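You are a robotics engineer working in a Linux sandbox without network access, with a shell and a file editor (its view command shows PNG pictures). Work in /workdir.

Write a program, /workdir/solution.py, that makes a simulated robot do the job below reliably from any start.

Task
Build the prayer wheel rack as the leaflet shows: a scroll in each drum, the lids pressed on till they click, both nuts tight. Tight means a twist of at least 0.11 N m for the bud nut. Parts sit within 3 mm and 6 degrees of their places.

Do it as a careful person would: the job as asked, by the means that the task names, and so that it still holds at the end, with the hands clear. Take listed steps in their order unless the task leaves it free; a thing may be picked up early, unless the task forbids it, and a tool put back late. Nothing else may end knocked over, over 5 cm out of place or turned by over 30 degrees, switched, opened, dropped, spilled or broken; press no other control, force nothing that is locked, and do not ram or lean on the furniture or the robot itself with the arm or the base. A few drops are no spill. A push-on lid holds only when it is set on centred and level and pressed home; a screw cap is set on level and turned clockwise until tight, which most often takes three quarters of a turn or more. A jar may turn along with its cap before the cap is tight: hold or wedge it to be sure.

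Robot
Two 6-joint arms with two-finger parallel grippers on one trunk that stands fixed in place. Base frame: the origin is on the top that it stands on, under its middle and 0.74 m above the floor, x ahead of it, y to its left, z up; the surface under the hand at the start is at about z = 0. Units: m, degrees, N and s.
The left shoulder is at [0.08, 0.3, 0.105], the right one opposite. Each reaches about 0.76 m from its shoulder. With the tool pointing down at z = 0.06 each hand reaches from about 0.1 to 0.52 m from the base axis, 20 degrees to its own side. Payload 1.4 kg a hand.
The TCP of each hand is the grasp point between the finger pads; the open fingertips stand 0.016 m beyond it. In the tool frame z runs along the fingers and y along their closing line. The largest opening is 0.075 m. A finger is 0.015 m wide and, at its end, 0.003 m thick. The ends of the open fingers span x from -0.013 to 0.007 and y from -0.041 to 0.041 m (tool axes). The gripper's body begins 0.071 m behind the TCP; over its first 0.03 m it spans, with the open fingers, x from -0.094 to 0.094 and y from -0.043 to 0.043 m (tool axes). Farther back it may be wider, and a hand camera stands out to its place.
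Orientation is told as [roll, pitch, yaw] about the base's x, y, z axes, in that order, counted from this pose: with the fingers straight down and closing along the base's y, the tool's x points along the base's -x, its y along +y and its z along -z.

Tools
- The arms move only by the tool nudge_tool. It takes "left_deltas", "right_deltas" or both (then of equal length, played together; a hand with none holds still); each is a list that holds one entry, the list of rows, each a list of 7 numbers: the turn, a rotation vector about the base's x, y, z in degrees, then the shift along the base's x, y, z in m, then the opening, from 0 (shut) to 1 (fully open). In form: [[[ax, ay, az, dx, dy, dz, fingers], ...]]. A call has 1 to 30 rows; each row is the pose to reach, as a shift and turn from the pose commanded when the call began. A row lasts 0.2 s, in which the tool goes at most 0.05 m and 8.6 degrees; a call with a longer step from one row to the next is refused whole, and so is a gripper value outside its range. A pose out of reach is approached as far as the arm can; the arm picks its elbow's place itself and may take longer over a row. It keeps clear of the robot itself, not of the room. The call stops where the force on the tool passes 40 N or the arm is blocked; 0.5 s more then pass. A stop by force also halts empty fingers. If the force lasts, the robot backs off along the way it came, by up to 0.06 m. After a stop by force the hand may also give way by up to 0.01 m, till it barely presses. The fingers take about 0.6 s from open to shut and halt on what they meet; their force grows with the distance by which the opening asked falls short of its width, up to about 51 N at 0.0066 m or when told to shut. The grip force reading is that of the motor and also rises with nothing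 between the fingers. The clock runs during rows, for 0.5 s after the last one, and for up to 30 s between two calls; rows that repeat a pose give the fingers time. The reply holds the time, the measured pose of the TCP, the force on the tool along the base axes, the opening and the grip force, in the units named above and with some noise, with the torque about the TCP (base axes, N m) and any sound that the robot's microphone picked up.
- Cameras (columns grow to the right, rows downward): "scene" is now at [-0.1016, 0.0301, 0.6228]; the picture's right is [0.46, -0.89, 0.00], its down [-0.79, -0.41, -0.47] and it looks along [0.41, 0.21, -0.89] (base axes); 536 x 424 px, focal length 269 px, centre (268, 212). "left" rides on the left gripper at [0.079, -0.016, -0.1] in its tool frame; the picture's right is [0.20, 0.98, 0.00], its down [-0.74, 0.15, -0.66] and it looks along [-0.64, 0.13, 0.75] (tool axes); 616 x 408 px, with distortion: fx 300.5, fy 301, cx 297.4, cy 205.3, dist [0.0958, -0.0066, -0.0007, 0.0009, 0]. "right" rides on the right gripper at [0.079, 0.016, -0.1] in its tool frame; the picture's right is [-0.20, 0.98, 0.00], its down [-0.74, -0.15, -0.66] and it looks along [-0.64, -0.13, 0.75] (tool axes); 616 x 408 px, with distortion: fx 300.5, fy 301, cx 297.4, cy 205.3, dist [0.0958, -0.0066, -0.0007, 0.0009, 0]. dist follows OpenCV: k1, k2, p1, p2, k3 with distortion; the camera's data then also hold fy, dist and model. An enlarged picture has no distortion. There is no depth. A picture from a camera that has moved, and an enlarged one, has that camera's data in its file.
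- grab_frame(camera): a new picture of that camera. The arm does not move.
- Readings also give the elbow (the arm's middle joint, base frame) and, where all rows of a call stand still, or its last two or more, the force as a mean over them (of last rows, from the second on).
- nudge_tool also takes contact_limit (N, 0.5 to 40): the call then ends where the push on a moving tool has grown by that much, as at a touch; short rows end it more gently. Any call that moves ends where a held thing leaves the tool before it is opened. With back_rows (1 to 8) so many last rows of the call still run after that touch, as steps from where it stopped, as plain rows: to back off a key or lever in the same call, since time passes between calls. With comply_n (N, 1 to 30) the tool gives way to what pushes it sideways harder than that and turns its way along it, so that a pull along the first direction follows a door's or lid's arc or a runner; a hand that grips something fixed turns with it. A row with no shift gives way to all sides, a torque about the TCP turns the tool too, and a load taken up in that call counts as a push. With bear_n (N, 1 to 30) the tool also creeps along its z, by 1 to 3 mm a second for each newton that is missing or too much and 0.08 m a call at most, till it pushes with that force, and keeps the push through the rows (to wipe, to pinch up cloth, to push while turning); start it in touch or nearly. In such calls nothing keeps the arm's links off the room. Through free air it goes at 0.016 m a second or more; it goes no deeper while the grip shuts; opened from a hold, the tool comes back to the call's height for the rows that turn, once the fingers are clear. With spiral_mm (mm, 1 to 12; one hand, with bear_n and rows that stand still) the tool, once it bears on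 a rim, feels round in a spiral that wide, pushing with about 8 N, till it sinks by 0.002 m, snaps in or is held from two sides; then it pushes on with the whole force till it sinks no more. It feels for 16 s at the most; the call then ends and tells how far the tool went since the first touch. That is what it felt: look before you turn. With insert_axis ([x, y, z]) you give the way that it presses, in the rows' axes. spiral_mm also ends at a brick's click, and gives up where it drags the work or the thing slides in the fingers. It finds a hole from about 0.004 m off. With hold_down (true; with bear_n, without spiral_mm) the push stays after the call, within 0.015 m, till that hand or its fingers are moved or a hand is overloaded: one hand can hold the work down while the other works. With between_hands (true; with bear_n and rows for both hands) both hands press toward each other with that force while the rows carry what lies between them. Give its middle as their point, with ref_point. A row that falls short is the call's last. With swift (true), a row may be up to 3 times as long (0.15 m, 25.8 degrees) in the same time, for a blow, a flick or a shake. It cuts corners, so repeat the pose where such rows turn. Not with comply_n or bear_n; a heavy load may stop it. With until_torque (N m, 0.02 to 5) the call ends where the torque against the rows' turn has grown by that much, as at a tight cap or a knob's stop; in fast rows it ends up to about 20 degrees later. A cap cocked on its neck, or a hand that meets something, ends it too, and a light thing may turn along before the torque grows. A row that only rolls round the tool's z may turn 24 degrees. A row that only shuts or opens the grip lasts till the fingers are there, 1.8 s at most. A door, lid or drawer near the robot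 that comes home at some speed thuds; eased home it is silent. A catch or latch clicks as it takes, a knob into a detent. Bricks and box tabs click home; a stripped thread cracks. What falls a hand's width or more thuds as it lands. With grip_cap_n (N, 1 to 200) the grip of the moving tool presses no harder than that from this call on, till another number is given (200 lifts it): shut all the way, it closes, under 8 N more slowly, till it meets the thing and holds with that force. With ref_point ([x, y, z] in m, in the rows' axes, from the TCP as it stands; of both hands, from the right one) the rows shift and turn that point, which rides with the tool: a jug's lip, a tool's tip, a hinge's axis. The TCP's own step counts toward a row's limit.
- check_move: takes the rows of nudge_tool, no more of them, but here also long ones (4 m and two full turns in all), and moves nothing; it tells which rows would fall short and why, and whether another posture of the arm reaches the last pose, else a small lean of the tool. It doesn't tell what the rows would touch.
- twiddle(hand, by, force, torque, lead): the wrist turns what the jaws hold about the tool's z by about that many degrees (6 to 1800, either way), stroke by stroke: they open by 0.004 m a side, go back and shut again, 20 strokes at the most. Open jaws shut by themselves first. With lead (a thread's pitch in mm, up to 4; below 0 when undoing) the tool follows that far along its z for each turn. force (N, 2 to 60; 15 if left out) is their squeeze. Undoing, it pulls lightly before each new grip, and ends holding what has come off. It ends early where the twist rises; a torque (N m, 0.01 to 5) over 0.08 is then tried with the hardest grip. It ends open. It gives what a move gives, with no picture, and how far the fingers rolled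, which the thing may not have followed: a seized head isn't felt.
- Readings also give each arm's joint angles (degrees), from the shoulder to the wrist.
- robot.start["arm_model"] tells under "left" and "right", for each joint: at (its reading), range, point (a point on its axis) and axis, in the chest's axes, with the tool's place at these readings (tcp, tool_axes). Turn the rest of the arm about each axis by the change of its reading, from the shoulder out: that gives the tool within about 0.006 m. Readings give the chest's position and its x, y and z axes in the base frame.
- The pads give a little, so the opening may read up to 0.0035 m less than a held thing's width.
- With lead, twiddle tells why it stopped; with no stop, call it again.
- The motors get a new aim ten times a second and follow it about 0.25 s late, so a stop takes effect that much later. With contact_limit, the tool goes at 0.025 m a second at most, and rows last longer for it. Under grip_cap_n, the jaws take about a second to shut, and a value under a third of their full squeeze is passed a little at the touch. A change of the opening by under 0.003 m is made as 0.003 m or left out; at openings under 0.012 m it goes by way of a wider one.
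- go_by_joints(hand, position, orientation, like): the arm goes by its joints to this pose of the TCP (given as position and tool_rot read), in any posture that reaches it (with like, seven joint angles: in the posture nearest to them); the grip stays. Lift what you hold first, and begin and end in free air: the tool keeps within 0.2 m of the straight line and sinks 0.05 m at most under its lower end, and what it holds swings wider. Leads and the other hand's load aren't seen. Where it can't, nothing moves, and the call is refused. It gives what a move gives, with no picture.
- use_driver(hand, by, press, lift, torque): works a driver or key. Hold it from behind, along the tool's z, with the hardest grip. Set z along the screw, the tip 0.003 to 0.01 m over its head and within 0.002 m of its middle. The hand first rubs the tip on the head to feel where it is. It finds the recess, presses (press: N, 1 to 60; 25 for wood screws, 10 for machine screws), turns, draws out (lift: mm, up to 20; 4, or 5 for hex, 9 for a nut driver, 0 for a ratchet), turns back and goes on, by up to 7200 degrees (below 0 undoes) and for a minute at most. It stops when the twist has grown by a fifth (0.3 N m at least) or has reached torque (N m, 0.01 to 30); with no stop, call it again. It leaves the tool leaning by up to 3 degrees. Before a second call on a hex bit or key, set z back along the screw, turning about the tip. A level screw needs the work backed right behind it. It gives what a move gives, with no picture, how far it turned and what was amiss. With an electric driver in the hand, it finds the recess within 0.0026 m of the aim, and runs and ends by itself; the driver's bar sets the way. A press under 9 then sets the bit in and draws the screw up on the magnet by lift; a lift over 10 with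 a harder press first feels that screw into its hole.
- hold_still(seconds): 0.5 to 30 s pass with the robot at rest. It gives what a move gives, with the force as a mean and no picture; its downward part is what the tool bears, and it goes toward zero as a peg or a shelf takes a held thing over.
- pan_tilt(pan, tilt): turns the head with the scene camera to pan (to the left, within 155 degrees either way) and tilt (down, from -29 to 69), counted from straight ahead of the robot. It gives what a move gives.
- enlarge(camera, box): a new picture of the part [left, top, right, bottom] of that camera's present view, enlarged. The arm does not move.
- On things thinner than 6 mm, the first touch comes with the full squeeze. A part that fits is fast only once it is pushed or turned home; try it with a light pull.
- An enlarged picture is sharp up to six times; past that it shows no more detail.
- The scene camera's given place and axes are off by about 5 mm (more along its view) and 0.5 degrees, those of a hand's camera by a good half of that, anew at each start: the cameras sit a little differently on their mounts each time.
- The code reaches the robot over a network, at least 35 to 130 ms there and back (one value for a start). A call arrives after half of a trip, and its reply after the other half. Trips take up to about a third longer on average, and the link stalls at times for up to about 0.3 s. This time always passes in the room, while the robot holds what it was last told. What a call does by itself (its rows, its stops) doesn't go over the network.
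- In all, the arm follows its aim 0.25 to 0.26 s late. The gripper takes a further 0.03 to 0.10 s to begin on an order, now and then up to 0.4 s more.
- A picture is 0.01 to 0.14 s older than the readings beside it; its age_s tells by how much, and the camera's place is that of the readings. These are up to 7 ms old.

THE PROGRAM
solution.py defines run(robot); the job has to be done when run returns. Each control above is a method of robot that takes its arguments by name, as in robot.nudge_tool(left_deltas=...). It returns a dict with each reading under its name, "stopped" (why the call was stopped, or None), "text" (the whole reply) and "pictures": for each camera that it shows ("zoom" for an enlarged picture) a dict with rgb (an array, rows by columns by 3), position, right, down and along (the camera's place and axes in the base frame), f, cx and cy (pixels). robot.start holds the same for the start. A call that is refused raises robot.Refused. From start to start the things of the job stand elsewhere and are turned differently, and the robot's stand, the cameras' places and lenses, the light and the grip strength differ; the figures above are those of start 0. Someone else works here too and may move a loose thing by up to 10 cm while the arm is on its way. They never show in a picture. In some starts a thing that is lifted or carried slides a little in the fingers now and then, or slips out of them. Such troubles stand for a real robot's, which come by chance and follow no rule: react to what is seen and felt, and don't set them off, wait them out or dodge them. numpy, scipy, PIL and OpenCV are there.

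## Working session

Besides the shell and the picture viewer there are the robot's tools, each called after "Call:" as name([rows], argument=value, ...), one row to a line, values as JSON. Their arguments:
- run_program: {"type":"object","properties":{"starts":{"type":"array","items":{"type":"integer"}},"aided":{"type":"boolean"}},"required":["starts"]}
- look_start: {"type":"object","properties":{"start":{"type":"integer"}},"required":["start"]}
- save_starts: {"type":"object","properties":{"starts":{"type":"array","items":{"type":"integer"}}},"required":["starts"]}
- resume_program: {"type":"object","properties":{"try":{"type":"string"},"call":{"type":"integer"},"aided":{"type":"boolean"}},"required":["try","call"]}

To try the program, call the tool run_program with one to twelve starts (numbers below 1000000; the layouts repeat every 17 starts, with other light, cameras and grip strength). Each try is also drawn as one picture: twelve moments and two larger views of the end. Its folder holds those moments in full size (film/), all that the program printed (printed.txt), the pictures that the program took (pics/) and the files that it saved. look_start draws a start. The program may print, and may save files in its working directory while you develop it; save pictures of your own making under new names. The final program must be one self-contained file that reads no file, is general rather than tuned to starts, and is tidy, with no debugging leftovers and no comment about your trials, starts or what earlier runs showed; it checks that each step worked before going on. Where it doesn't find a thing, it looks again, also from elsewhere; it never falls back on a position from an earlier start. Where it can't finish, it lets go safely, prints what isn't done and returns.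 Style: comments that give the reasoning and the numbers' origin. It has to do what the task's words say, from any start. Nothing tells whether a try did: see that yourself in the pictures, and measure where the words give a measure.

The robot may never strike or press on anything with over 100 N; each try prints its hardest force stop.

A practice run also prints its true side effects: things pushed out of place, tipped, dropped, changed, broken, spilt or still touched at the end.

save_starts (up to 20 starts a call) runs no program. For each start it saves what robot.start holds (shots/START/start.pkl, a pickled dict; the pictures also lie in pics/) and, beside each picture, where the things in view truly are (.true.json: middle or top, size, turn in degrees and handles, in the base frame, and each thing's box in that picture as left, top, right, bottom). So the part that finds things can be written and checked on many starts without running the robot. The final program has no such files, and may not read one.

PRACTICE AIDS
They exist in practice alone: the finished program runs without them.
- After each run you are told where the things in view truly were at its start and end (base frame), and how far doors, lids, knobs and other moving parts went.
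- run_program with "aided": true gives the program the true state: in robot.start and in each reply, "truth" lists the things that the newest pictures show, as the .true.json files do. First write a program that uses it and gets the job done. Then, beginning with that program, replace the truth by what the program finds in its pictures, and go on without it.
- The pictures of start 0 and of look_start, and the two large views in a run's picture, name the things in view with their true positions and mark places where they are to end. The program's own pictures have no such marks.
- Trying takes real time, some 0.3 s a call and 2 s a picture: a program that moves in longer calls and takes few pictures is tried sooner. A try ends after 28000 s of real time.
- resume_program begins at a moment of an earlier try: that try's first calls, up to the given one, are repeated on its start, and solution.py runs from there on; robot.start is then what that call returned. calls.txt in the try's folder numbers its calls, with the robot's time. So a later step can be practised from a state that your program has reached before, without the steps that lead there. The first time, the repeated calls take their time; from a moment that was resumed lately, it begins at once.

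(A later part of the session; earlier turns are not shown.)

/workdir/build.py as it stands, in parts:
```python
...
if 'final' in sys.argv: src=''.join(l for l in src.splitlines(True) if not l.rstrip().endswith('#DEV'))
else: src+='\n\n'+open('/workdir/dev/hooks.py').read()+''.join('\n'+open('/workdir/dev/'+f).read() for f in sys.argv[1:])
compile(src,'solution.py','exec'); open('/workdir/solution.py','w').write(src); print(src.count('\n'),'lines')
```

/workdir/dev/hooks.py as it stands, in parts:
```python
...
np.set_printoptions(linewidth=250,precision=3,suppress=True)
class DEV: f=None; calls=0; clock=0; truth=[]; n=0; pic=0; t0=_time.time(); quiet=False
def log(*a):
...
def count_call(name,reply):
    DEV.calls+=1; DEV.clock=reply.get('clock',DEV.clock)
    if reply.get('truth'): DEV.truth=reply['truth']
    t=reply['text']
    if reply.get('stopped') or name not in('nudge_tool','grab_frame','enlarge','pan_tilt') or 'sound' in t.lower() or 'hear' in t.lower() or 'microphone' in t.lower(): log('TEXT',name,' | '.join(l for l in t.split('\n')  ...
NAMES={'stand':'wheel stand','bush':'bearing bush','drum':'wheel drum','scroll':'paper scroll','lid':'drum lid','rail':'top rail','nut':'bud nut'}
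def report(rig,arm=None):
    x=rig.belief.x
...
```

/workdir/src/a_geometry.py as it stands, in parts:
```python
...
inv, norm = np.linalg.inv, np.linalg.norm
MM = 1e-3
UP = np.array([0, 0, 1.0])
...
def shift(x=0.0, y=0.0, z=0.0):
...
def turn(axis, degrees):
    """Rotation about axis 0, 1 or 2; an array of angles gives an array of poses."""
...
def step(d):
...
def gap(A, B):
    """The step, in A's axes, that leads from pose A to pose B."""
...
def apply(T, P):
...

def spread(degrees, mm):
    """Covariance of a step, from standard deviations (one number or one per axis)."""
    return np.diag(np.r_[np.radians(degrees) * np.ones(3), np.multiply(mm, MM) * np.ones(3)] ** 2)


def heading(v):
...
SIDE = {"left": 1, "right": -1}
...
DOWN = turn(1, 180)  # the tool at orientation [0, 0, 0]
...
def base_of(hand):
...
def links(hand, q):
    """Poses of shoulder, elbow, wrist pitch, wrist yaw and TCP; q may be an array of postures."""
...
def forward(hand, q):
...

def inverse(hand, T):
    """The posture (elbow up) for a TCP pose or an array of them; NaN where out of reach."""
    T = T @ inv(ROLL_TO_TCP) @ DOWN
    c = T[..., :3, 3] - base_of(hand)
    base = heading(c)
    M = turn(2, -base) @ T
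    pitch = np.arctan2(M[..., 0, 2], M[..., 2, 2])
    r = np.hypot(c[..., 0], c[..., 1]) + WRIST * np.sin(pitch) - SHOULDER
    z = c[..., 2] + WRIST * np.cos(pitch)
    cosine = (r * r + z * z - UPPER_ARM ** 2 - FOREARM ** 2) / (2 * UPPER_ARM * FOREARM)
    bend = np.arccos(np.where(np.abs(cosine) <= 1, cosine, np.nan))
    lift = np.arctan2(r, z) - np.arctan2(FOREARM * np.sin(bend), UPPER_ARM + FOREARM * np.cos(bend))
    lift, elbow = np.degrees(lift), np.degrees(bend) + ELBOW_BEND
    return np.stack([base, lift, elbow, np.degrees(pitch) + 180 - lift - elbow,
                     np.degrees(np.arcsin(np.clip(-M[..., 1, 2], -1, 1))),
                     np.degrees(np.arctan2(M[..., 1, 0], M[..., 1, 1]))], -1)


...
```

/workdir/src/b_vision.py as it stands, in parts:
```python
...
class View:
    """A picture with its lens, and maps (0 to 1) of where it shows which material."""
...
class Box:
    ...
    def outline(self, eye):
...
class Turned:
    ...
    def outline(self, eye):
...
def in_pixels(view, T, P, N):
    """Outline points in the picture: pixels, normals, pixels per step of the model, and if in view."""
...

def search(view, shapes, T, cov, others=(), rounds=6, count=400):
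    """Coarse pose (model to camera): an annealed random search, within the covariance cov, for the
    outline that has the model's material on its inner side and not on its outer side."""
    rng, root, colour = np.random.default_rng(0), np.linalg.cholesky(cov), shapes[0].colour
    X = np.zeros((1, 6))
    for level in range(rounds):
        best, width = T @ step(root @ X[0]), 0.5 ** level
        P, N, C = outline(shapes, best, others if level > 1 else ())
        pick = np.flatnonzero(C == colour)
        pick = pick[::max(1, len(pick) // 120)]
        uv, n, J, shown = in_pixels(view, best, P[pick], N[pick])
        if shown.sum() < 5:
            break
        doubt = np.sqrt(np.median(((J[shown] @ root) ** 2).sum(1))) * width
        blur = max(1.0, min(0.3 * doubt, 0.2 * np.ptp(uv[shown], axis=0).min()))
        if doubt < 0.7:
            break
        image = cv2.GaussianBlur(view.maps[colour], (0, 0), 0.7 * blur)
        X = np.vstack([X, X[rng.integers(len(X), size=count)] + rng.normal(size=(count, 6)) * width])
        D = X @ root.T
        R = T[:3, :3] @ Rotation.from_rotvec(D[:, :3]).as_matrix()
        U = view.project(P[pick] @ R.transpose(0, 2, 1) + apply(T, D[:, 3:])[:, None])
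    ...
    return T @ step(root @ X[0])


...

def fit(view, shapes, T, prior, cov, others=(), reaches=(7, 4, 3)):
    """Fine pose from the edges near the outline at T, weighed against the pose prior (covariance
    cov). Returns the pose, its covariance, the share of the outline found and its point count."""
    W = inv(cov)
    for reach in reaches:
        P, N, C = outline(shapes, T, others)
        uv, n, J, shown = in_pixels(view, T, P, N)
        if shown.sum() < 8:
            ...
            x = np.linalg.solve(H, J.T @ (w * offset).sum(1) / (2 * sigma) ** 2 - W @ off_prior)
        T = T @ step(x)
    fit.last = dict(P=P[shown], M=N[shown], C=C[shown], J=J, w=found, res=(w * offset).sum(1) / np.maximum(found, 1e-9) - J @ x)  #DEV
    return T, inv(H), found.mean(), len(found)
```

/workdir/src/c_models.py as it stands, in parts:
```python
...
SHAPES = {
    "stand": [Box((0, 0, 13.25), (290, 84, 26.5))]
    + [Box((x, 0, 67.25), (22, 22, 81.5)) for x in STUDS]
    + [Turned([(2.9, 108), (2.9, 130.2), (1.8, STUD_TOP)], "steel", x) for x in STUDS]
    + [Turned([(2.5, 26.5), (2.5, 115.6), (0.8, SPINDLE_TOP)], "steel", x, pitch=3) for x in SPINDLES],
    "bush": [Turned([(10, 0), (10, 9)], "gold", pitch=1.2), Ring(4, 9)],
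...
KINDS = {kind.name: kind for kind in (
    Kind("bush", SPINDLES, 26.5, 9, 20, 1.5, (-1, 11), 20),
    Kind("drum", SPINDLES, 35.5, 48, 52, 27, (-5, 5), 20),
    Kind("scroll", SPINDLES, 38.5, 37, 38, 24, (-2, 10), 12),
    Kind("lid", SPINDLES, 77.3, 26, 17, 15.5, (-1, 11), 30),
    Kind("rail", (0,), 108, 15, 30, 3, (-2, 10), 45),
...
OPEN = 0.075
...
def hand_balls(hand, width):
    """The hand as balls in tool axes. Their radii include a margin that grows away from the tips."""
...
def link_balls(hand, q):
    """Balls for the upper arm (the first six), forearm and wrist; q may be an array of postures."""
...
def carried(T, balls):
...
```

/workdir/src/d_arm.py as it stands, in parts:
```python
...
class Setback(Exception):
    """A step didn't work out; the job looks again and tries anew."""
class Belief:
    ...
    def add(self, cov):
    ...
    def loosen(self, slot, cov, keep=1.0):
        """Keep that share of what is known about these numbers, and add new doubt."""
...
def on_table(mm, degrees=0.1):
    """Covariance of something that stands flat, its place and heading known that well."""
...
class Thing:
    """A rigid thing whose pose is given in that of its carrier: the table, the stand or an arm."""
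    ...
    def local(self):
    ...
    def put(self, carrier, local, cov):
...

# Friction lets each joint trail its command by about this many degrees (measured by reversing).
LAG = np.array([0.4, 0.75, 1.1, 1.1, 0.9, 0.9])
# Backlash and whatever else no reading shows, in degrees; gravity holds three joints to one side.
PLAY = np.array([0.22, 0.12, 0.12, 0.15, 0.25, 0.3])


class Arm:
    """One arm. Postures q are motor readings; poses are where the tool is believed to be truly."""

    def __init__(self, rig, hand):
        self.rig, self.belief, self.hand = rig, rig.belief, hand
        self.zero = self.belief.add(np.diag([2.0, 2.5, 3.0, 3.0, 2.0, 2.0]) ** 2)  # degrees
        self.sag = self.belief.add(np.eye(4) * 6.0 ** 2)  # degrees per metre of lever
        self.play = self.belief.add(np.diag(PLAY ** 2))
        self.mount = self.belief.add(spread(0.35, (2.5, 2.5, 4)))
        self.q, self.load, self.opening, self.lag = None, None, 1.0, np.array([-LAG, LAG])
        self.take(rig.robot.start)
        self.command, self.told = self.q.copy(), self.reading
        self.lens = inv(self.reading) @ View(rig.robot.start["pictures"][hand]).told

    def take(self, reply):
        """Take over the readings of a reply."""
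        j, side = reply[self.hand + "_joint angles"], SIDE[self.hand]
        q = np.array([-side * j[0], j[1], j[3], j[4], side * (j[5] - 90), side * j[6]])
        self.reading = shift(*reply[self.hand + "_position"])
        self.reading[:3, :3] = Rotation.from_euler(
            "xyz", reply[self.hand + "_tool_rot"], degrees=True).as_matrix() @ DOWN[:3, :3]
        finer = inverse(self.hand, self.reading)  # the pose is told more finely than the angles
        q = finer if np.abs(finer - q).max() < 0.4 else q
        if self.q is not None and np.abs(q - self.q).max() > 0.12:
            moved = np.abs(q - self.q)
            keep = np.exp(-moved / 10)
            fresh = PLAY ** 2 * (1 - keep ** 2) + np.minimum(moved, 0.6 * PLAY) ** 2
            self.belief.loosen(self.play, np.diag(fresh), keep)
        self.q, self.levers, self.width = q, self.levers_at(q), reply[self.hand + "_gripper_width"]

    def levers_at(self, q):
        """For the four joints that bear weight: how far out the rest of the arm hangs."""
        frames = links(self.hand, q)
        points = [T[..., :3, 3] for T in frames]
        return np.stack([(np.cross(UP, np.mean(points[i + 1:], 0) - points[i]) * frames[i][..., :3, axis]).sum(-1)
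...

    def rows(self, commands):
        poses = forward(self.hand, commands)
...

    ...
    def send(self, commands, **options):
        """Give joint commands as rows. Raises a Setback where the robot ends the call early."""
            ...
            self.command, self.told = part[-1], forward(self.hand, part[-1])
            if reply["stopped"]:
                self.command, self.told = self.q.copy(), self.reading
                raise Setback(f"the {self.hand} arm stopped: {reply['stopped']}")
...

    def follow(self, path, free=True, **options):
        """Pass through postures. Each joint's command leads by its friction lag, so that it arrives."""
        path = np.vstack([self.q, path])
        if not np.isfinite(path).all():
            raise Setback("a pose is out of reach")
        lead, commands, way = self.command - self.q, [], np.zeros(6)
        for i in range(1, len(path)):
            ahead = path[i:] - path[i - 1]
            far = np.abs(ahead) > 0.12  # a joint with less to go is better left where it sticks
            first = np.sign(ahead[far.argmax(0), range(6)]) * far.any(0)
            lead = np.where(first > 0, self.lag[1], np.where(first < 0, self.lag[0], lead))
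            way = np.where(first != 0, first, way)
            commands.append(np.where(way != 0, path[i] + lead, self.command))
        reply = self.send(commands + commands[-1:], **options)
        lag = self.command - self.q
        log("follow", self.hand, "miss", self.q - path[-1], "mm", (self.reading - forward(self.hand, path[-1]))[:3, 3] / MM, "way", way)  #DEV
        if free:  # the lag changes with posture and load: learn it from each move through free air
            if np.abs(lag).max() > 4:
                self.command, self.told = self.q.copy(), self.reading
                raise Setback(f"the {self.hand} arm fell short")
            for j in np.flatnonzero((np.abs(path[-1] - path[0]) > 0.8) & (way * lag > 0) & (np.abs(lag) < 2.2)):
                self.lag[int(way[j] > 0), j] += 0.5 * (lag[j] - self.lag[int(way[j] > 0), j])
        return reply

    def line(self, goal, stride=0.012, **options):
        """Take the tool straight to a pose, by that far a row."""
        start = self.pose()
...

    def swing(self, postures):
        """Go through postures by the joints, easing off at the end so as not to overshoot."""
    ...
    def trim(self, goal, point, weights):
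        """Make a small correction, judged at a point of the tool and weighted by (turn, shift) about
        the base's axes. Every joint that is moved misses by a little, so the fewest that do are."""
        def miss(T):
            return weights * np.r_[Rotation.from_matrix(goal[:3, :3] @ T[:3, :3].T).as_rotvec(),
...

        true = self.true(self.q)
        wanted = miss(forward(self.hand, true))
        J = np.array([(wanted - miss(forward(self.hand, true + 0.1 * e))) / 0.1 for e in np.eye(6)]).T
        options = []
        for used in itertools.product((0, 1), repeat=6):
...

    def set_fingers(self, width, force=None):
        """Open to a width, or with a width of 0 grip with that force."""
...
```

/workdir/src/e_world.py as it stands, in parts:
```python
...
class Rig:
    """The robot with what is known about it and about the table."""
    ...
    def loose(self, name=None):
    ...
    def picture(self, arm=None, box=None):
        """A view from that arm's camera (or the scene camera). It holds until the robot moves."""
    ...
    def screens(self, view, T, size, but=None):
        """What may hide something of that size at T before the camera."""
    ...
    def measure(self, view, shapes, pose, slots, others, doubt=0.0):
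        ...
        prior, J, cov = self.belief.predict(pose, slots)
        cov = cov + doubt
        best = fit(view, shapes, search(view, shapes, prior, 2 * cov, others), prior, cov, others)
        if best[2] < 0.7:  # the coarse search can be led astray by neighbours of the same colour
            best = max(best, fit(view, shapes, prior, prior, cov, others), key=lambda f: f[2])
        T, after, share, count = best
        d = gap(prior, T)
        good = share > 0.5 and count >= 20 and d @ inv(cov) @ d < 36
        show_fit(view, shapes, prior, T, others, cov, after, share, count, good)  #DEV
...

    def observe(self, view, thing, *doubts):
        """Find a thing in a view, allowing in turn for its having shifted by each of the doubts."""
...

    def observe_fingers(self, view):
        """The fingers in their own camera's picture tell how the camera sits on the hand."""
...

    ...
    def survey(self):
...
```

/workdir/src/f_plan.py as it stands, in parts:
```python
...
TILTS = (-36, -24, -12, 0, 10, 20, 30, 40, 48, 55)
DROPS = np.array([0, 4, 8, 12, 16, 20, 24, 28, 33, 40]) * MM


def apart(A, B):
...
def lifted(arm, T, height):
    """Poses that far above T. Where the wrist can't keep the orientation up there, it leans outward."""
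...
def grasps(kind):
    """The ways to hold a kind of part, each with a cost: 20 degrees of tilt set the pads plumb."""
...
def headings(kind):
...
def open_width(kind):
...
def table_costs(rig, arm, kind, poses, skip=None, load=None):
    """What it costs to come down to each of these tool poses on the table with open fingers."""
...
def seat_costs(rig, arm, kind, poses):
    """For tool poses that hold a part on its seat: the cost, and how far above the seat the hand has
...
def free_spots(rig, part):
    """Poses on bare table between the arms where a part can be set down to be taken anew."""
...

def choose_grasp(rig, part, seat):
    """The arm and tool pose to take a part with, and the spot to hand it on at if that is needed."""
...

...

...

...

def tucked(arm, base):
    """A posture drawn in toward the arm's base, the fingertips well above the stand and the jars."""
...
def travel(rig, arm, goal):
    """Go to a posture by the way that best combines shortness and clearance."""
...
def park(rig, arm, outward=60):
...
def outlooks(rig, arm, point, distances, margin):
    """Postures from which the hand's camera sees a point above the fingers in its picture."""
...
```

```bash
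cd /workdir && python - <<'E'
p='src/a_geometry.py'; s=open(p).read()
s=s.replace('''def inverse(hand, T):''','''def jacobian(hand, q):
    """The TCP's turn and shift (base axes) per radian of each joint; q may be an array of postures."""
    shoulder, elbow, pitch, yaw, tool = links(hand, q)
    joints = ((shift(*base_of(hand)) + 0 * tool, 2), (shoulder, 1), (elbow, 1), (pitch, 1), (yaw, 0), (yaw, 2))
    return np.stack([np.concatenate([T[..., :3, k], np.cross(T[..., :3, k], (tool - T)[..., :3, 3])], -1)
                     for T, k in joints], -1)


def inverse(hand, T):''')
open(p,'w').write(s)

p='src/d_arm.py'; s=open(p).read()
a=s.index('# Friction lets each joint'); b=s.index('    def rows(self')
s=s[:a]+'''# Friction lets each joint trail its command by about this many degrees (measured by reversing).
LAG = np.array([0.4, 0.75, 1.1, 1.1, 0.9, 0.9])
# What an arm's readings leave out, as standard deviations (from pictures of a known thing in many
# postures). Fixed: the joints' zeros (degrees), their sag (degrees per metre of lever) and a shift
# of the tool (m). Changing as the arm moves: the joints' play (degrees) and a further drift (m).
ZERO, SAG, OFFSET = np.array([1.5, 2.5, 3, 4, 3, 3]), np.full(4, 4.0), np.full(3, 0.03)
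PLAY, DRIFT = np.array([0.22, 0.12, 0.12, 0.2, 0.25, 0.3]), np.full(3, 0.002)


class Arm:
    """One arm. Postures q are motor readings; poses are where the tool is believed to be truly."""

    def __init__(self, rig, hand):
        self.rig, self.belief, self.hand = rig, rig.belief, hand
        # The fingertips are read to some millimetres in front of the arm, whatever the joints' errors.
        front = inverse(hand, shift(0.35, 0.3 * SIDE[hand], 0.1) @ DOWN)
        cov = np.diag(np.r_[ZERO, SAG, OFFSET, PLAY, DRIFT] ** 2)
        H = jacobian(hand, front)[3:] @ np.radians(self.effects(front))
        self.unknown = cov - cov @ H.T @ inv(H @ cov @ H.T + np.eye(3) * 0.007 ** 2) @ H @ cov
        self.slot = self.belief.add(self.unknown)
        self.mount = self.belief.add(spread(0.35, (2.5, 2.5, 4)))
        self.q, self.load, self.opening, self.lag = None, None, 1.0, np.array([-LAG, LAG])
        self.take(rig.robot.start)
        self.command, self.told = self.q.copy(), self.reading
        self.lens = inv(self.reading) @ View(rig.robot.start["pictures"][hand]).told

    def take(self, reply):
        """Take over the readings of a reply."""
        j, side = reply[self.hand + "_joint angles"], SIDE[self.hand]
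        q = np.array([-side * j[0], j[1], j[3], j[4], side * (j[5] - 90), side * j[6]])
        self.reading = shift(*reply[self.hand + "_position"])
        self.reading[:3, :3] = Rotation.from_euler(
            "xyz", reply[self.hand + "_tool_rot"], degrees=True).as_matrix() @ DOWN[:3, :3]
        finer = inverse(self.hand, self.reading)  # the pose is told more finely than the angles
        q = finer if np.abs(finer - q).max() < 0.4 else q
        if self.q is not None and np.abs(q - self.q).max() > 0.12:
            moved = np.abs(q - self.q)
            keep = np.exp(-np.r_[moved / 10, np.full(3, (norm(moved) / 50) ** 1.5)])
            fresh = np.r_[PLAY, DRIFT] ** 2 * (1 - keep ** 2) + np.r_[np.minimum(moved, 0.6 * PLAY), 0, 0, 0] ** 2
            self.belief.loosen(self.slot[-9:], np.diag(fresh), keep)
        self.q, self.here, self.width = q, self.effects(q), reply[self.hand + "_gripper_width"]

    def effects(self, q):
        """How many degrees each joint truly differs from its reading, per unit of each unknown."""
        frames, J = links(self.hand, q), jacobian(self.hand, q)
        points, Jt = [T[..., :3, 3] for T in frames], np.swapaxes(J, -1, -2)
        levers = np.stack([(np.cross(UP, np.mean(points[i + 1:], 0) - points[i]) * Jt[..., i + 1, :3]).sum(-1)
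                           for i in range(4)], -1)
        shifts = np.degrees(np.linalg.solve(Jt @ J + np.eye(6) * 0.03 ** 2, Jt[..., 3:]))
        own = np.broadcast_to(np.eye(6), J.shape)
        return np.concatenate([own, own[..., 1:5] * levers[..., None, :], shifts, own, shifts], -1)

    def true(self, q):
        return q + self.effects(q) @ self.belief.x[self.slot]

    def pose(self):
        return forward(self.hand, self.q + self.here @ self.belief.x[self.slot])

    def slots(self):
        return self.slot

    def balls(self):
        return np.vstack([link_balls(self.hand, self.true(self.q)),
                          carried(self.pose(), hand_balls(self.hand, self.width))])

    def posture(self, T):
        """The readings at which the tool truly is at T (or at each of an array of poses)."""
        wanted = inverse(self.hand, T)
        fine = np.isfinite(wanted).all(-1)
        q = wanted[fine]
        for _ in range(5 if len(q) else 0):
            q = q + wanted[fine] - self.true(q)
        wanted[fine] = q
        return wanted

'''+s[b:]
old=s[s.index('    def follow('):s.index('    def line(')]
new='''    def follow(self, path, free=True, **options):
        """Pass through postures. Each joint's command leads by its friction lag, so that it arrives."""
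        path = np.vstack([self.q, path])
        if not np.isfinite(path).all():
            raise Setback("a pose is out of reach")
        lead, commands, way, true = self.command - self.q, [], np.zeros(6), self.true(path)
        for i in range(1, len(path)):
            ahead = true[i:] - true[i - 1]
            far = np.abs(ahead) > 0.12  # a joint with less to go is better left where it sticks
            first = np.sign(ahead[far.argmax(0), range(6)]) * far.any(0)
            lead = np.where(first > 0, self.lag[1], np.where(first < 0, self.lag[0], lead))
            way = np.where(first != 0, first, way)
            commands.append(path[i] + lead - np.where(way != 0, 0, true[i] - true[0]))
        reply = self.send(commands + commands[-1:], **options)
        lag = self.command - self.q
        log("follow", self.hand, "miss", self.q - path[-1], "mm", (self.reading - forward(self.hand, path[-1]))[:3, 3] / MM, "way", way)  #DEV
        if free:  # the lag changes with posture and load: learn it from each move through free air
            if np.abs(lag).max() > 4:
                self.command, self.told = self.q.copy(), self.reading
                raise Setback(f"the {self.hand} arm fell short")
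            last = true[-1] - true[max(len(true) - 4, 0)]
            for j in np.flatnonzero((last * way > 0.6) & (np.abs(lag - way * LAG) < 1.3)):
                self.lag[int(way[j] > 0), j] += 0.5 * (lag[j] - self.lag[int(way[j] > 0), j])
        return reply

'''
s=s.replace(old,new)
open(p,'w').write(s)

p='src/b_vision.py'; s=open(p).read()
s=s.replace('def search(view, shapes, T, cov, others=(), rounds=6, count=400):','def search(view, shapes, T, cov, others=(), seed=0, rounds=6, count=400):')
s=s.replace('np.random.default_rng(0), np.linalg','np.random.default_rng(seed), np.linalg')
s=s.replace('''def fit(view, shapes, T, prior, cov, others=(), reaches=(7, 4, 3)):''','''def fit(view, shapes, T, prior, cov, others=()):''')
s=s.replace('''    W = inv(cov)
    for reach in reaches:
''','''    W, reaches = inv(cov), [7, 4, 3]
    for _ in range(9):
        reach = reaches[0]
''')
s=s.replace('''        T = T @ step(x)
    fit.last''','''        T = T @ step(x)
        if np.abs(J @ x).max() < 0.3 * reach:  # settled at this reach
            reaches.pop(0)
            if not reaches:
                break
    fit.last''')
open(p,'w').write(s)

p='src/e_world.py'; s=open(p).read()
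old=s[s.index('        best = fit(view, shapes, search'):s.index('        T, after, share, count = best')]
new='''        best = fit(view, shapes, prior, prior, cov, others)
        blur = np.sqrt(np.trace(cov[3:, 3:])) * view.f[0] / norm(prior[:3, 3])  # in pixels
        for seed in range(int(np.clip(blur / 2.5, best[2] < 0.7, 4))):  # one search alone can go astray
            start = search(view, shapes, prior, 2 * cov, others, seed)
            best = max(best, fit(view, shapes, start, prior, cov, others), key=merit)
'''
s=s.replace(old,new)
s=s.replace('''        cov = cov + doubt
''','''        cov = cov + doubt

        def merit(found):
            d = gap(prior, found[0])
            return found[2] * min(found[3] / 40, 1) - 0.002 * d @ inv(cov) @ d

''')
open(p,'w').write(s)
E
sed -i 's/    if arm: log(.calib.*/    if arm: s=x[arm.slot]; log("calib",arm.hand,"zero",s[:6],"sag",s[6:10],"offset",s[10:13]*1000,"play",s[13:19],"drift",s[19:]*1000); return/' dev/hooks.py
cat > dev/t22.py <<'E'
# replay the collected pictures through the filter
exec(open('/workdir/dev/lib.py').read())
ST=shift(0.276,0.07)@turn(2,-90); D=pickle.load(open('/workdir/dev/calib2.pkl','rb'))
raw=[d for r in sorted({d['run'] for d in D}) for d in pickle.load(open(r+'/data.pkl','rb'))]
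last={}
def show_fit(view,shapes,prior,T,others,cov,after,share,count,good): last.update(prior=prior,T=T,cov=cov,share=share,good=good)
def log(*a): pass
class R: start=pickle.load(open('/workdir/shots/1/start.pkl','rb'))
def reading(h,q):
    r=dict(R.start); T=forward(h,q); sd=SIDE[h]; r[h+'_position']=T[:3,3]; r[h+'_tool_rot']=Rotation.from_matrix((T@DOWN)[:3,:3]).as_euler('xyz',degrees=True); r[h+'_joint angles']=[-sd*q[0],q[1],0,q[2],q[3],sd*q[4]+90,sd*q[5]]; return r
for run_ in sorted({d['run'] for d in D}):
  for h in SIDE:
    E=[(d,r) for d,r in zip(D,raw) if d['run']==run_ and d['hand']==h]; out=[]; t=time.time()
    rig=Rig(R); arm=rig.arms[h=='right']; arm.lens=E[0][1]['lens']; rig.stand=Thing(rig.belief,'stand',ST@shift(.002,-.002),on_table(3,.5)); rig.things=[rig.stand]
    for d,r in E:
        pic=dict(r['pic']); pic['rgb']=cv2.imdecode(pic['rgb'],1); arm.take(reading(h,d['q'])); R.grab_frame=lambda camera:dict(pictures={h:pic},text='')
        v=rig.picture(arm); rig.observe_fingers(v); rig.observe(v,rig.stand); g=gap(last['prior'],last['T'])
        out.append('%s%.0f/%.0f/%.0f'%('' if last['good'] else '!',norm(g[3:])*1000,g@inv(last['cov'])@g,norm(gap(d['T'],last['T'])[3:])*1000))
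    print(run_[-7:],h,'%.1fs'%((time.time()-t)/len(E)),' '.join(out)); s=rig.belief.x[arm.slot]; print('    ',s[:6].round(1),s[6:10].round(1),(s[10:13]*1000).round(0),rig.stand.pose()[:2,3])
E
python dev/t22.py
```

```text
_start1 left 0.1s 5/0/0 3/7/0 3/1/1 5/3/0 2/1/0 4/10/0 5/4/0 2/3/0 6/5/0 0/1/0 6/8/0 1/0/0 3/5/0 3/9/1 3/2/0 3/1/0 3/1/0 0/1/0 2/2/0 2/1/0 2/1/0 2/7/0 1/0/0 3/2/0
     [ 0.1  0.7 -1.   0.9 -0.3  0. ] [-0.4  1.2  1.9 -1.1] [-2.  1. -2.] [0.275 0.068]
_start1 right 0.1s 35/3/0 3/7/0 6/1/1 5/2/0 3/1/1 2/4/0 2/0/0 2/2/0 6/15/1 3/4/0 3/13/0 3/1/0 3/3/0 3/9/0 5/4/0 2/1/1 1/0/0 2/9/1 2/1/7 3/1/0 1/1/1 1/1/0 11/10/1 2/1/0
     [-0.4  1.3 -1.1 -5.8  0.4 -0.6] [-1.1 -1.1  1.7  0.5] [-31.  -5.   2.] [0.277 0.07 ]
start18 left 0.1s 5/0/0 3/6/0 4/2/0 3/1/0 2/1/0 3/20/0 5/3/1 5/7/0 !3/3/7 !3/5/0 2/1/0 2/4/0 1/1/0 1/2/0 2/1/0 1/0/0 4/6/0 3/13/0 4/5/0 1/2/0 1/0/0 2/5/0 2/1/0 3/3/0
     [ 0.5  0.9 -0.8  0.9 -0.4 -0.2] [-0.9 -0.1  1.1 -1. ] [-4. -1. -2.] [0.275 0.067]
start18 right 0.1s 35/7/3 3/4/0 15/13/3 11/11/2 4/2/0 2/3/1 2/1/0 5/8/0 6/13/0 2/5/0 2/2/4 4/7/0 5/4/0 3/35/0 6/7/0 1/1/0 1/1/1 1/1/0 3/2/1 4/3/1 2/3/1 2/3/1 11/13/2 2/2/0
     [-0.1  1.8 -1.9 -5.7  0.3 -0.7] [-1.   0.4  2.4  0.9] [-28.  -7.   2.] [0.279 0.071]
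start35 left 0.1s 8/1/0 2/15/0 5/3/0 4/7/0 1/2/0 2/4/0 5/11/3 6/9/0 2/2/0 2/3/0 2/1/0 5/5/1 3/4/0 1/3/0 3/2/0 3/3/0 2/2/1 1/2/2 2/2/0 4/4/0 2/2/0 3/6/0 3/3/0 3/2/0
     [ 0.2  0.7 -0.9  1.  -0.3 -0.2] [ 0.4 -0.2  4.1 -1.1] [-2.  1. -2.] [0.277 0.068]
start35 right 0.1s 34/3/0 3/8/1 7/2/0 4/2/0 4/2/1 1/5/0 2/1/0 2/1/0 2/1/4 3/5/5 1/4/0 1/1/0 2/2/0 3/19/0 1/2/1 2/1/1 3/2/1 4/7/1 4/2/1 1/1/0 8/7/0 8/26/1 2/3/0 3/1/0
     [ 0.2  0.4 -0.7 -5.9  0.5 -0.9] [ 0.8  0.4 -0.1  0.7] [-23.  -6.   3.] [0.279 0.069]
```

```bash
cd /workdir && git init -q 2>/dev/null; rm src/g_job.py; python - <<'E'
p='src/f_plan.py'; s=open(p).read()
old=s[s.index('def choose_grasp'):s.index('def tucked')]
new='''def seat_of(rig, kind, place):
    return rig.stand.pose() @ shift(place * MM, 0, kind.seat)


def choose(rig, parts, places):
    """Which of these parts goes on next, and how: (part, place, arm, hold, facing, spot). The tool's
    pose in the part's axes is facing @ hold; spot is where to hand it on, if one hold won't do."""
    kind = parts[0].kind
    holds, liking = map(np.array, zip(*grasps(kind)))

    def on_table_at(pose, part):  # by arm, hold and facing
        return np.array([table_costs(rig, arm, kind, pose @ headings(kind) @ holds[:, None], part) for arm in rig.arms])

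    takes = [on_table_at(part.pose(), part) + liking[:, None] for part in parts]
    gives = [np.array([seat_costs(rig, arm, kind, seat_of(rig, kind, place) @ headings(kind) @ holds[:, None])[0].min(1)
                       for arm in rig.arms]) for place in places]
    direct = np.array([[(take + give[..., None]).min() for give in gives] for take in takes])
    relayed = np.array([[take.min() + (give + liking).min() + RELAY for give in gives] for take in takes])
    costs = np.minimum(np.minimum(direct, relayed), 99)
    count = min(costs.shape)
    pairs = min((list(zip(p, s)) for p in itertools.combinations(range(len(parts)), count)
                 for s in itertools.permutations(range(len(places)), count)), key=lambda pairs: sum(costs[p] for p in pairs))
    i, j = min(pairs, key=lambda pair: costs[pair])
    options = [(takes[i] + gives[j][..., None], None)]
    for spot in free_spots(rig, parts[i]) if relayed[i, j] < direct[i, j] else ():
        there = on_table_at(spot, parts[i]).min(2)
        options.append((takes[i] + there[..., None] + (there + liking + gives[j]).min() + RELAY, spot))
    total, spot = min(options, key=lambda option: option[0].min())
    a, g, h = np.unravel_index(total.argmin(), total.shape)
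    log("PLAN", kind.name, parts[i].pose()[:3, 3], places[j], rig.arms[a].hand, "grasp", g, "facing", h, "cost %.2f take %.2f give %.2f" % (total.min(), takes[i].min(), gives[j].min()), None if spot is None else spot[:2, 3])  #DEV
    if not np.isfinite(total.min()):
        raise Setback(f"no arm can take the {kind.name} to its place")
    return parts[i], places[j], rig.arms[a], holds[g], headings(kind)[h], spot


'''
s=s.replace(old,new)
s=s.replace('''DROPS = np.array([0, 4, 8, 12, 16, 20, 24, 28, 33, 40]) * MM
''','''DROPS = np.array([0, 4, 8, 12, 16, 20, 24, 28, 33, 40]) * MM
RELAY = 3.0  # what it costs to set a part down on the way, on the scale of the other costs
''')
open(p,'w').write(s)
E
cat > src/g_skills.py <<'E'


# ---------------------------------------------------------------------------------------------
# Handling. Every move near a part ends with a picture and is corrected from it.
# ---------------------------------------------------------------------------------------------

# How far a thing may have moved since it was last seen; the smaller doubts are tried first.
ON_TABLE = (on_table(0.3), on_table(4, 1.5), on_table(40, 10))
IN_HAND = (spread((0.15, 0.3, 0.1), 0.15), spread((1.5, 6, 1), (4, 1, 4)), spread((3, 20, 2), (10, 1.5, 10)))


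def look(rig, arm, thing=None):
    """Find the arm's load, and a thing on the table, in one picture of the hand's camera."""
    view = rig.picture(arm)
    if arm.load and not rig.observe(view, arm.load, *IN_HAND):
        raise Setback(f"the {arm.load.name} isn't seen in the fingers")
    if thing and not rig.observe(view, thing, *ON_TABLE):
        raise Setback(f"the {thing.name} isn't seen where it was")
    return view


def align(rig, arm, thing, goal, point, degrees, mm):
    """Look and correct till the tool is at goal() within these limits, judged at one of its points."""
    weights = 1 / np.sqrt(np.diag(spread(degrees, mm)))

    def off():
        return norm(weights * miss(arm.pose(), goal(), point))

    for attempt in range(5):
        look(rig, arm, thing)
        log("align", thing.name, attempt, "off %.2f" % off(), miss(arm.pose(), goal(), point) * np.r_[[57.3] * 3, [1000] * 3])  #DEV
        if off() < 1 + 0.25 * attempt:
            return
        if norm(miss(arm.pose(), goal(), point)[3:]) > 4 * MM:
            arm.line(goal())
        for _ in range(3):
            if off() > 0.7:
                arm.trim(goal(), point, weights)
    raise Setback(f"the {arm.hand} hand doesn't come to rest at the {thing.name}")


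def check_grip(arm, kind):
    """The pads give by up to 3.5 mm; outside of that the fingers hold something else, or nothing."""
    if not -4.5 * MM < arm.width - kind.width < 2 * MM:
        raise Setback(f"the fingers read {arm.width / MM:.1f} mm on a {kind.name}")


def take(rig, arm, part, hold, facing):
    kind, planned = part.kind, part.pose()

    def goal(height=0.0):
        return shift(z=height) @ part.pose() @ facing @ hold

    arm.opening = open_width(kind) / OPEN
    travel(rig, arm, arm.posture(lifted(arm, goal(), 0.06)))
    look(rig, arm, part)
    if norm((part.pose() - planned)[:3, 3]) > 0.015:
        raise Setback(f"the {kind.name} isn't where the grasp was planned")
    above = kind.height - kind.low + 0.008  # the fingertips just clear the part's top
    arm.line(goal(above))
    align(rig, arm, part, lambda: goal(above), kind.pad, 3, (2.5, 2.5, 4))
    arm.line(goal(0.5 * MM), 0.008)
    align(rig, arm, part, goal, kind.pad, 2, (2, 2, 1.5))
    # The pads centre the part and square it to themselves; its other offsets stay as they were.
    offset = gap(inv(hold), inv(arm.pose()) @ part.pose() @ facing) * [0, 1, 0, 1, 0, 1]
    arm.set_fingers(0, kind.grip)
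    check_grip(arm, kind)
    part.put(arm, inv(hold) @ step(offset), spread((0.7, 2, 0.5), (1.2, 0.5, 1.2)))
    arm.load = part
    arm.line(lifted(arm, arm.pose(), 0.02), 0.008)
    check_grip(arm, kind)
    look(rig, arm)
    arm.line(lifted(arm, arm.pose(), 0.04), 0.02)


def let_go(rig, arm, carrier, pose, cov, rise):
    """Open a little, note where the load now is, and go straight up, clear of it."""
    part, arm.load = arm.load, None
    arm.set_fingers(part.kind.width + 0.007)
    part.put(carrier, pose, cov)
    arm.line(lifted(arm, arm.pose(), rise), 0.015, free=False)


def set_down(rig, arm, spot):
    """Stand the load on a free spot of the table."""
    part = arm.load
    poses = spot @ headings(part.kind) @ inv(part.local())
    costs = table_costs(rig, arm, part.kind, shift(z=2 * MM) @ poses)
    if not np.isfinite(costs.min()):
        raise Setback(f"the {part.name} can't be set down as it is held")
    facing = headings(part.kind)[costs.argmin()]

    def goal(height):
        return shift(z=height) @ spot @ facing @ inv(part.local())

    travel(rig, arm, arm.posture(lifted(arm, goal(0), 0.06)))
    check_grip(arm, part.kind)
    view = look(rig, arm)
    for landmark in rig.loose() + [rig.stand]:  # they tell how high the hand truly is here
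        if rig.in_sight(view, landmark):
            rig.observe(view, landmark)
    arm.line(goal(0.01))
    arm.line(goal(-2 * MM), 0.005, free=False)
    pose = part.pose()
    let_go(rig, arm, None, shift(*pose[:2, 3]) @ turn(2, heading(pose[:3, 0])), on_table(2, 1), 0.06)
    look(rig, arm, part)


def thread(rig, arm, place, facing):
    """Bring the load's hole over the tip of its spindle or stud, and 12 mm down on it."""
    part, kind = arm.load, arm.load.kind
    rise = kind.tip - kind.seat

    def goal(height):
        return shift(z=height) @ seat_of(rig, kind, place) @ facing @ inv(part.local())

    planned = rig.stand.pose()
    travel(rig, arm, arm.posture(lifted(arm, goal(rise + 0.008), 0.022)))
    check_grip(arm, kind)
    look(rig, arm, rig.stand)
    if norm((rig.stand.pose() - planned)[:3, 3]) > 0.015:
        raise Setback("the stand isn't where the way was planned")
    arm.line(goal(rise + 0.006), 0.008)
    # The holes are countersunk and catch a tip within 3 mm; the rail needs that at both studs.
    align(rig, arm, rig.stand, lambda: goal(rise + 0.005), part.local()[:3, 3],
          (1.5, 1.5, 0.45) if kind.name == "rail" else (1.5, 1.5, 10), (0.9, 0.9, 2.5))
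    depth = max(rise - 0.012, 0.003)
    arm.line(goal(depth), 0.005, free=False)
    rig.belief.loosen(rig.stand.slot, on_table(0.5, 0.2))
    look(rig, arm, rig.stand)
    error = gap(seat_of(rig, kind, place) @ shift(z=depth) @ facing, part.pose())
    log("threaded", error * np.r_[[57.3] * 3, [1000] * 3])  #DEV
    if norm(error[3:5]) > 2.5 * MM or error[5] > 5 * MM:
        arm.line(goal(rise + 0.01), free=False)
        raise Setback(f"the {kind.name} didn't go onto the tip")
    return goal


def put_on(rig, arm, place):
    part, kind = arm.load, arm.load.kind
    costs, drops = seat_costs(rig, arm, kind, seat_of(rig, kind, place) @ headings(kind) @ inv(part.local()))
    if not np.isfinite(costs.min()):
        raise Setback(f"the {kind.name} can't be put on as it is held")
    facing, drop = headings(kind)[costs.argmin()], drops[costs.argmin()]
    log("put_on", kind.name, place, "facing", costs.argmin(), "drop", drop, "cost %.2f" % costs.min())  #DEV
    goal = thread(rig, arm, place, facing)
    checkpoint(rig, "threaded")  #DEV
    arm.line(goal(drop + 0.5 * MM), 0.01, free=False)
    if kind.name == "lid":
        press_home(rig, arm, goal)
    let_go(rig, arm, rig.stand, shift(place * MM, 0, kind.seat) @ facing, spread((0.7, 0.7, 0.1), (0.5, 0.5, 0.7)),
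           kind.tip - kind.seat - drop - kind.low + 0.025)
    rig.belief.loosen(rig.stand.slot, on_table(0.7, 0.3))
    view = look(rig, arm, rig.stand)
    seen = rig.observe(view, part)
    log("SEATED", kind.name, place, seen, part.local()[:3, 3] / MM)  #DEV


def press_home(rig, arm, goal):
    pass
E
cat > src/h_job.py <<'E'


# ---------------------------------------------------------------------------------------------
# The job
# ---------------------------------------------------------------------------------------------

def prepare(rig):
    """Draw the arms in, find the things, and learn each arm's errors by looking at the stand."""
    for arm in rig.arms:
        rig.observe_fingers(rig.picture(arm))
        start = arm.pose()
        arm.swing([arm.posture(lifted(arm, shift(*-0.08 * (start[:3, 3] - base_of(arm.hand))) @ start, 0.05)),
                   tucked(arm, arm.q[0]), tucked(arm, 60 * SIDE[arm.hand])])
    rig.survey()
    if not rig.stand:
        raise Setback("the stand wasn't found")
    for arm in rig.arms:
        visited = []
        for margin in (0.07, 0.05, 0.04):
            Q = outlooks(rig, arm, apply(rig.stand.pose(), 0.05 * UP), (0.26, 0.33, 0.42, 0.52), margin)
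            novelty = np.min([norm(Q - q, axis=1) for q in visited], 0) if visited else -norm(Q - tucked(arm, 0), axis=1)
            visited.append(Q[np.argmax(np.minimum(novelty, 70) - 0.1 * norm(Q - arm.q, axis=1))])
            travel(rig, arm, visited[-1])
            view = rig.picture(arm)
            rig.observe(view, rig.stand)
            report(rig, arm)  #DEV
        rig.survey() if arm is rig.arms[0] else None
        park(rig, arm)


def open_places(rig, kind):
    taken = [t.anchor[0, 3] for t in rig.things if t.kind is kind and t.carrier is rig.stand]
    return [place for place in kind.places if all(abs(place * MM - x) > 0.01 for x in taken)]


def build(rig):
    for kind in KINDS.values():
        while open_places(rig, kind):
            checkpoint(rig, kind.name)  #DEV
            part, place, arm, hold, facing, spot = choose(rig, rig.loose(kind.name), open_places(rig, kind))
            park(rig, next(other for other in rig.arms if other is not arm))
            take(rig, arm, part, hold, facing)
            if spot is None:
                put_on(rig, arm, place)
            else:
                set_down(rig, arm, spot)


def run(robot):
    rig = Rig(robot)
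    prepare(rig)
    report(rig)  #DEV
    build(rig)
E
python - <<'E'
p='/workdir/src/a_geometry.py'; s=open(p).read()
s=s.replace('''def spread(degrees, mm):''','''def miss(T, goal, point):
    """The turn, and the shift of a point that rides with T, that lead to the goal; in the base's axes."""
    return np.r_[Rotation.from_matrix(goal[:3, :3] @ T[:3, :3].T).as_rotvec(), apply(goal, point) - apply(T, point)]


def spread(degrees, mm):''')
open(p,'w').write(s)
p='/workdir/src/d_arm.py'; s=open(p).read()
old=s[s.index('        def miss(T):'):s.index('        options = []')]
s=s.replace(old,'''        true = self.true(self.q)
        wanted, *others = (weights * miss(forward(self.hand, true + e), goal, point) for e in 0.1 * np.eye(7, 6, -1))
        J = (wanted - np.array(others)).T / 0.1
''')
open(p,'w').write(s)
p='/workdir/src/e_world.py'; s=open(p).read()
s=s.replace('''    def observe_fingers(self, view):''','''    def in_sight(self, view, thing):
        """Whether most of a thing's outline should show in a view."""
        T = inv(view.camera()) @ thing.pose()
        P, N, _ = outline(thing.shapes, T, self.screens(view, T, thing.size, thing))
        return T[2, 3] > 0.05 and in_pixels(view, T, P, N)[3].sum() > 0.6 * len(outline(thing.shapes, T)[0])

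    def observe_fingers(self, view):''')
open(p,'w').write(s)
p='/workdir/dev/hooks.py'; s=open(p).read()
s=s.replace('''    t=reply['text']
''','''    t=reply['text']
    if name=='nudge_tool' and DEV.rig:
        for a in DEV.rig.arms: DEV.ft.append((DEV.calls,a.hand,reply[a.hand+'_joint angles'],reply.get(a.hand+'_mean force'),reply[a.hand+'_ft_force'],reply[a.hand+'_torque'],a.load is not None))
''').replace('quiet=False','quiet=False; rig=None; ft=[]; cmds=[]')
s+='''
def dump_rig(rig):
    th=rig.things; ref=lambda c: None if c is None else ('arm',rig.arms.index(c)) if isinstance(c,Arm) else ('thing',th.index(c))
    skip=('rig','belief','robot','arms','things','stand','shapes','kind','carrier','load')
    own=lambda o:{k:v for k,v in vars(o).items() if k not in skip}
    return dict(calls=DEV.calls,rig=own(rig),belief=vars(rig.belief),stand=ref(rig.stand),arms=[(own(a),ref(a.load)) for a in rig.arms],things=[(own(t),ref(t.carrier)) for t in th])
def load_rig(robot,d):
    rig=Rig.__new__(Rig); vars(rig).update(d['rig']); rig.robot=robot; rig.belief=Belief(); vars(rig.belief).update(d['belief'])
    rig.arms=[Arm.__new__(Arm) for _ in d['arms']]; rig.things=[Thing.__new__(Thing) for _ in d['things']]
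    get=lambda r: None if r is None else (rig.arms if r[0]=='arm' else rig.things)[r[1]]
    for a,(v,l) in zip(rig.arms,d['arms']): vars(a).update(v); a.rig=rig; a.belief=rig.belief; a.load=get(l)
    for t,(v,c) in zip(rig.things,d['things']): vars(t).update(v); t.belief=rig.belief; t.shapes=SHAPES[t.name]; t.kind=KINDS.get(t.name); t.carrier=get(c)
    rig.stand=get(d['stand']); DEV.calls=d['calls']; DEV.rig=rig; return rig
def checkpoint(rig,tag):
    DEV.rig=rig
    if DEV.quiet: return
    _os.makedirs('ck',exist_ok=True); import gzip
    with gzip.open('ck/%d.pkl.gz'%DEV.calls,'wb',compresslevel=1) as f: _pk.dump(dump_rig(rig),f)
    log('CHECKPOINT',tag,'real %.0f'%(_time.time()-DEV.t0)); _pk.dump((DEV.ft,DEV.cmds),open('ft.pkl','wb'))
    if DEV.truth: log('TRUTH',' ; '.join('%s %s'%(t['name'][-6:],np.round(np.array(t['centre'])*1000,1)) for t in DEV.truth if t['name'] in NAMES.values() and t['centre'][2]>0.027))
def resume(robot,path):
    import gzip
    return load_rig(robot,_pk.load(gzip.open('/workdir/runs/'+path)))
'''
open(p,'w').write(s)
p='/workdir/src/d_arm.py'; s=open(p).read()
s=s.replace('''            if reply["stopped"]:
                self.command''','''            DEV.cmds.append((DEV.calls, self.hand, self.q, self.command))  #DEV
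            if reply["stopped"]:
                self.command''')
open(p,'w').write(s)
E
python build.py && time python dev/fake.py 1 2>&1 | tail -30
```

```text
1567 lines
seated bush 0 off [0.813 0.187 6.714]
seated bush -76 off [-0.019  0.33   8.602]
Traceback (most recent call last):
  File "/workdir/dev/fake.py", line 93, in <module>
    R=Fake(n); run(R); print('clock',round(R.clock),'calls',DEV.calls,'real',round(time.time()-t))
               ~~~^^^
  File "/workdir/solution.py", line 1509, in run
    build(rig)
    ~~~~~^^^^^
  File "/workdir/solution.py", line 1496, in build
    part, place, arm, hold, facing, spot = choose(rig, rig.loose(kind.name), open_places(rig, kind))
                                           ~~~~~~^^^^^^^^^^^^^^^^^^^^^^^^^^^^^^^^^^^^^^^^^^^^^^^^^^^
  File "/workdir/solution.py", line 1229, in choose
    kind = parts[0].kind
           ~~~~~^^^
IndexError: list index out of range
real	0m17.677s
user	0m17.192s
sys	0m0.666s
```

```bash
cd /workdir && ls runs/011_start18
```

```text
calls.txt
data.pkl
film
film.png
fits
log.txt
map.png
pics
printed.txt
solution.py
```

Call:
run_program(starts=[1], aided=true)

```text
start 1: the program crashed; ended at 233 s after 244 calls; force stops 0; side effects: pw drum is still touched; picture: runs/012_start1/film.png
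truly, at the start (base frame, m): wheel stand middle [0.276, 0.07, 0.066], turned -90.0 degrees; wheel drum middle [0.201, 0.335, 0.024], turned -49.0 degrees; paper scroll middle [0.401, 0.543, 0.019], turned 147.0 degrees; bearing bush middle [0.118, 0.113, 0.005], turned 10.0 degrees; wheel drum middle [0.11, 0.483, 0.024], turned 135.0 degrees; paper scroll middle [0.273, -0.276, 0.019], turned 119.0 degrees; bearing bush middle [0.126, -0.015, 0.005], turned -129.0 degrees; wheel drum middle [0.198, -0.161, 0.024], turned 4.0 degrees; paper scroll middle [0.202, -0.349, 0.019], turned 65.0 degrees; top rail middle [0.195, 0.059, 0.008], turned -89.0 degrees; drum lid middle [0.375, 0.128, 0.013], turned -180.0 degrees; drum lid middle [0.334, -0.166, 0.013], turned -34.0 degrees; drum lid middle [0.517, -0.254, 0.013], turned -170.0 degrees; bud nut middle [0.408, 0.439, 0.014], turned -23.0 degrees; bud nut middle [0.403, -0.193, 0.014], turned -98.0 degrees; lid middle [0.545, -0.53, 0.104], turned -90.0 degrees
truly, at the end (base frame, m): wheel stand middle [0.276, 0.07, 0.066], turned -90.0 degrees; bearing bush middle [0.277, -0.007, 0.031], turned -32.0 degrees; wheel drum middle [0.201, 0.335, 0.024], turned -49.0 degrees; bearing bush middle [0.276, 0.146, 0.031], turned 10.0 degrees; wheel drum middle [0.11, 0.483, 0.024], turned 135.0 degrees; paper scroll middle [0.273, -0.276, 0.019], turned 119.0 degrees; bearing bush middle [0.277, 0.07, 0.031], turned -136.0 degrees; wheel drum middle [0.276, -0.003, 0.147], turned 68.0 degrees; paper scroll middle [0.202, -0.349, 0.019], turned 65.0 degrees; top rail middle [0.195, 0.059, 0.008], turned -89.0 degrees; drum lid middle [0.375, 0.128, 0.013], turned -180.0 degrees; drum lid middle [0.334, -0.166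, 0.013], turned -34.0 degrees; drum lid middle [0.517, -0.254, 0.013], turned -170.0 degrees; bud nut middle [0.408, 0.439, 0.014], turned -23.0 degrees; bud nut middle [0.403, -0.193, 0.014], turned -98.0 degrees; leaflet middle [0.559, 0.048, 0.133], turned -92.0 degrees
Traceback (most recent call last):
  File "solution.py", line 1509, in run
    build(rig)
    ~~~~~^^^^^
  File "solution.py", line 1500, in build
    put_on(rig, arm, place)
    ~~~~~~^^^^^^^^^^^^^^^^^
  File "solution.py", line 1442, in put_on
    goal = thread(rig, arm, place, facing)
  File "solution.py", line 1431, in thread
    raise Setback(f"the {kind.name} didn't go onto the tip")
<run_path>.Setback: the drum didn't go onto the tip
```

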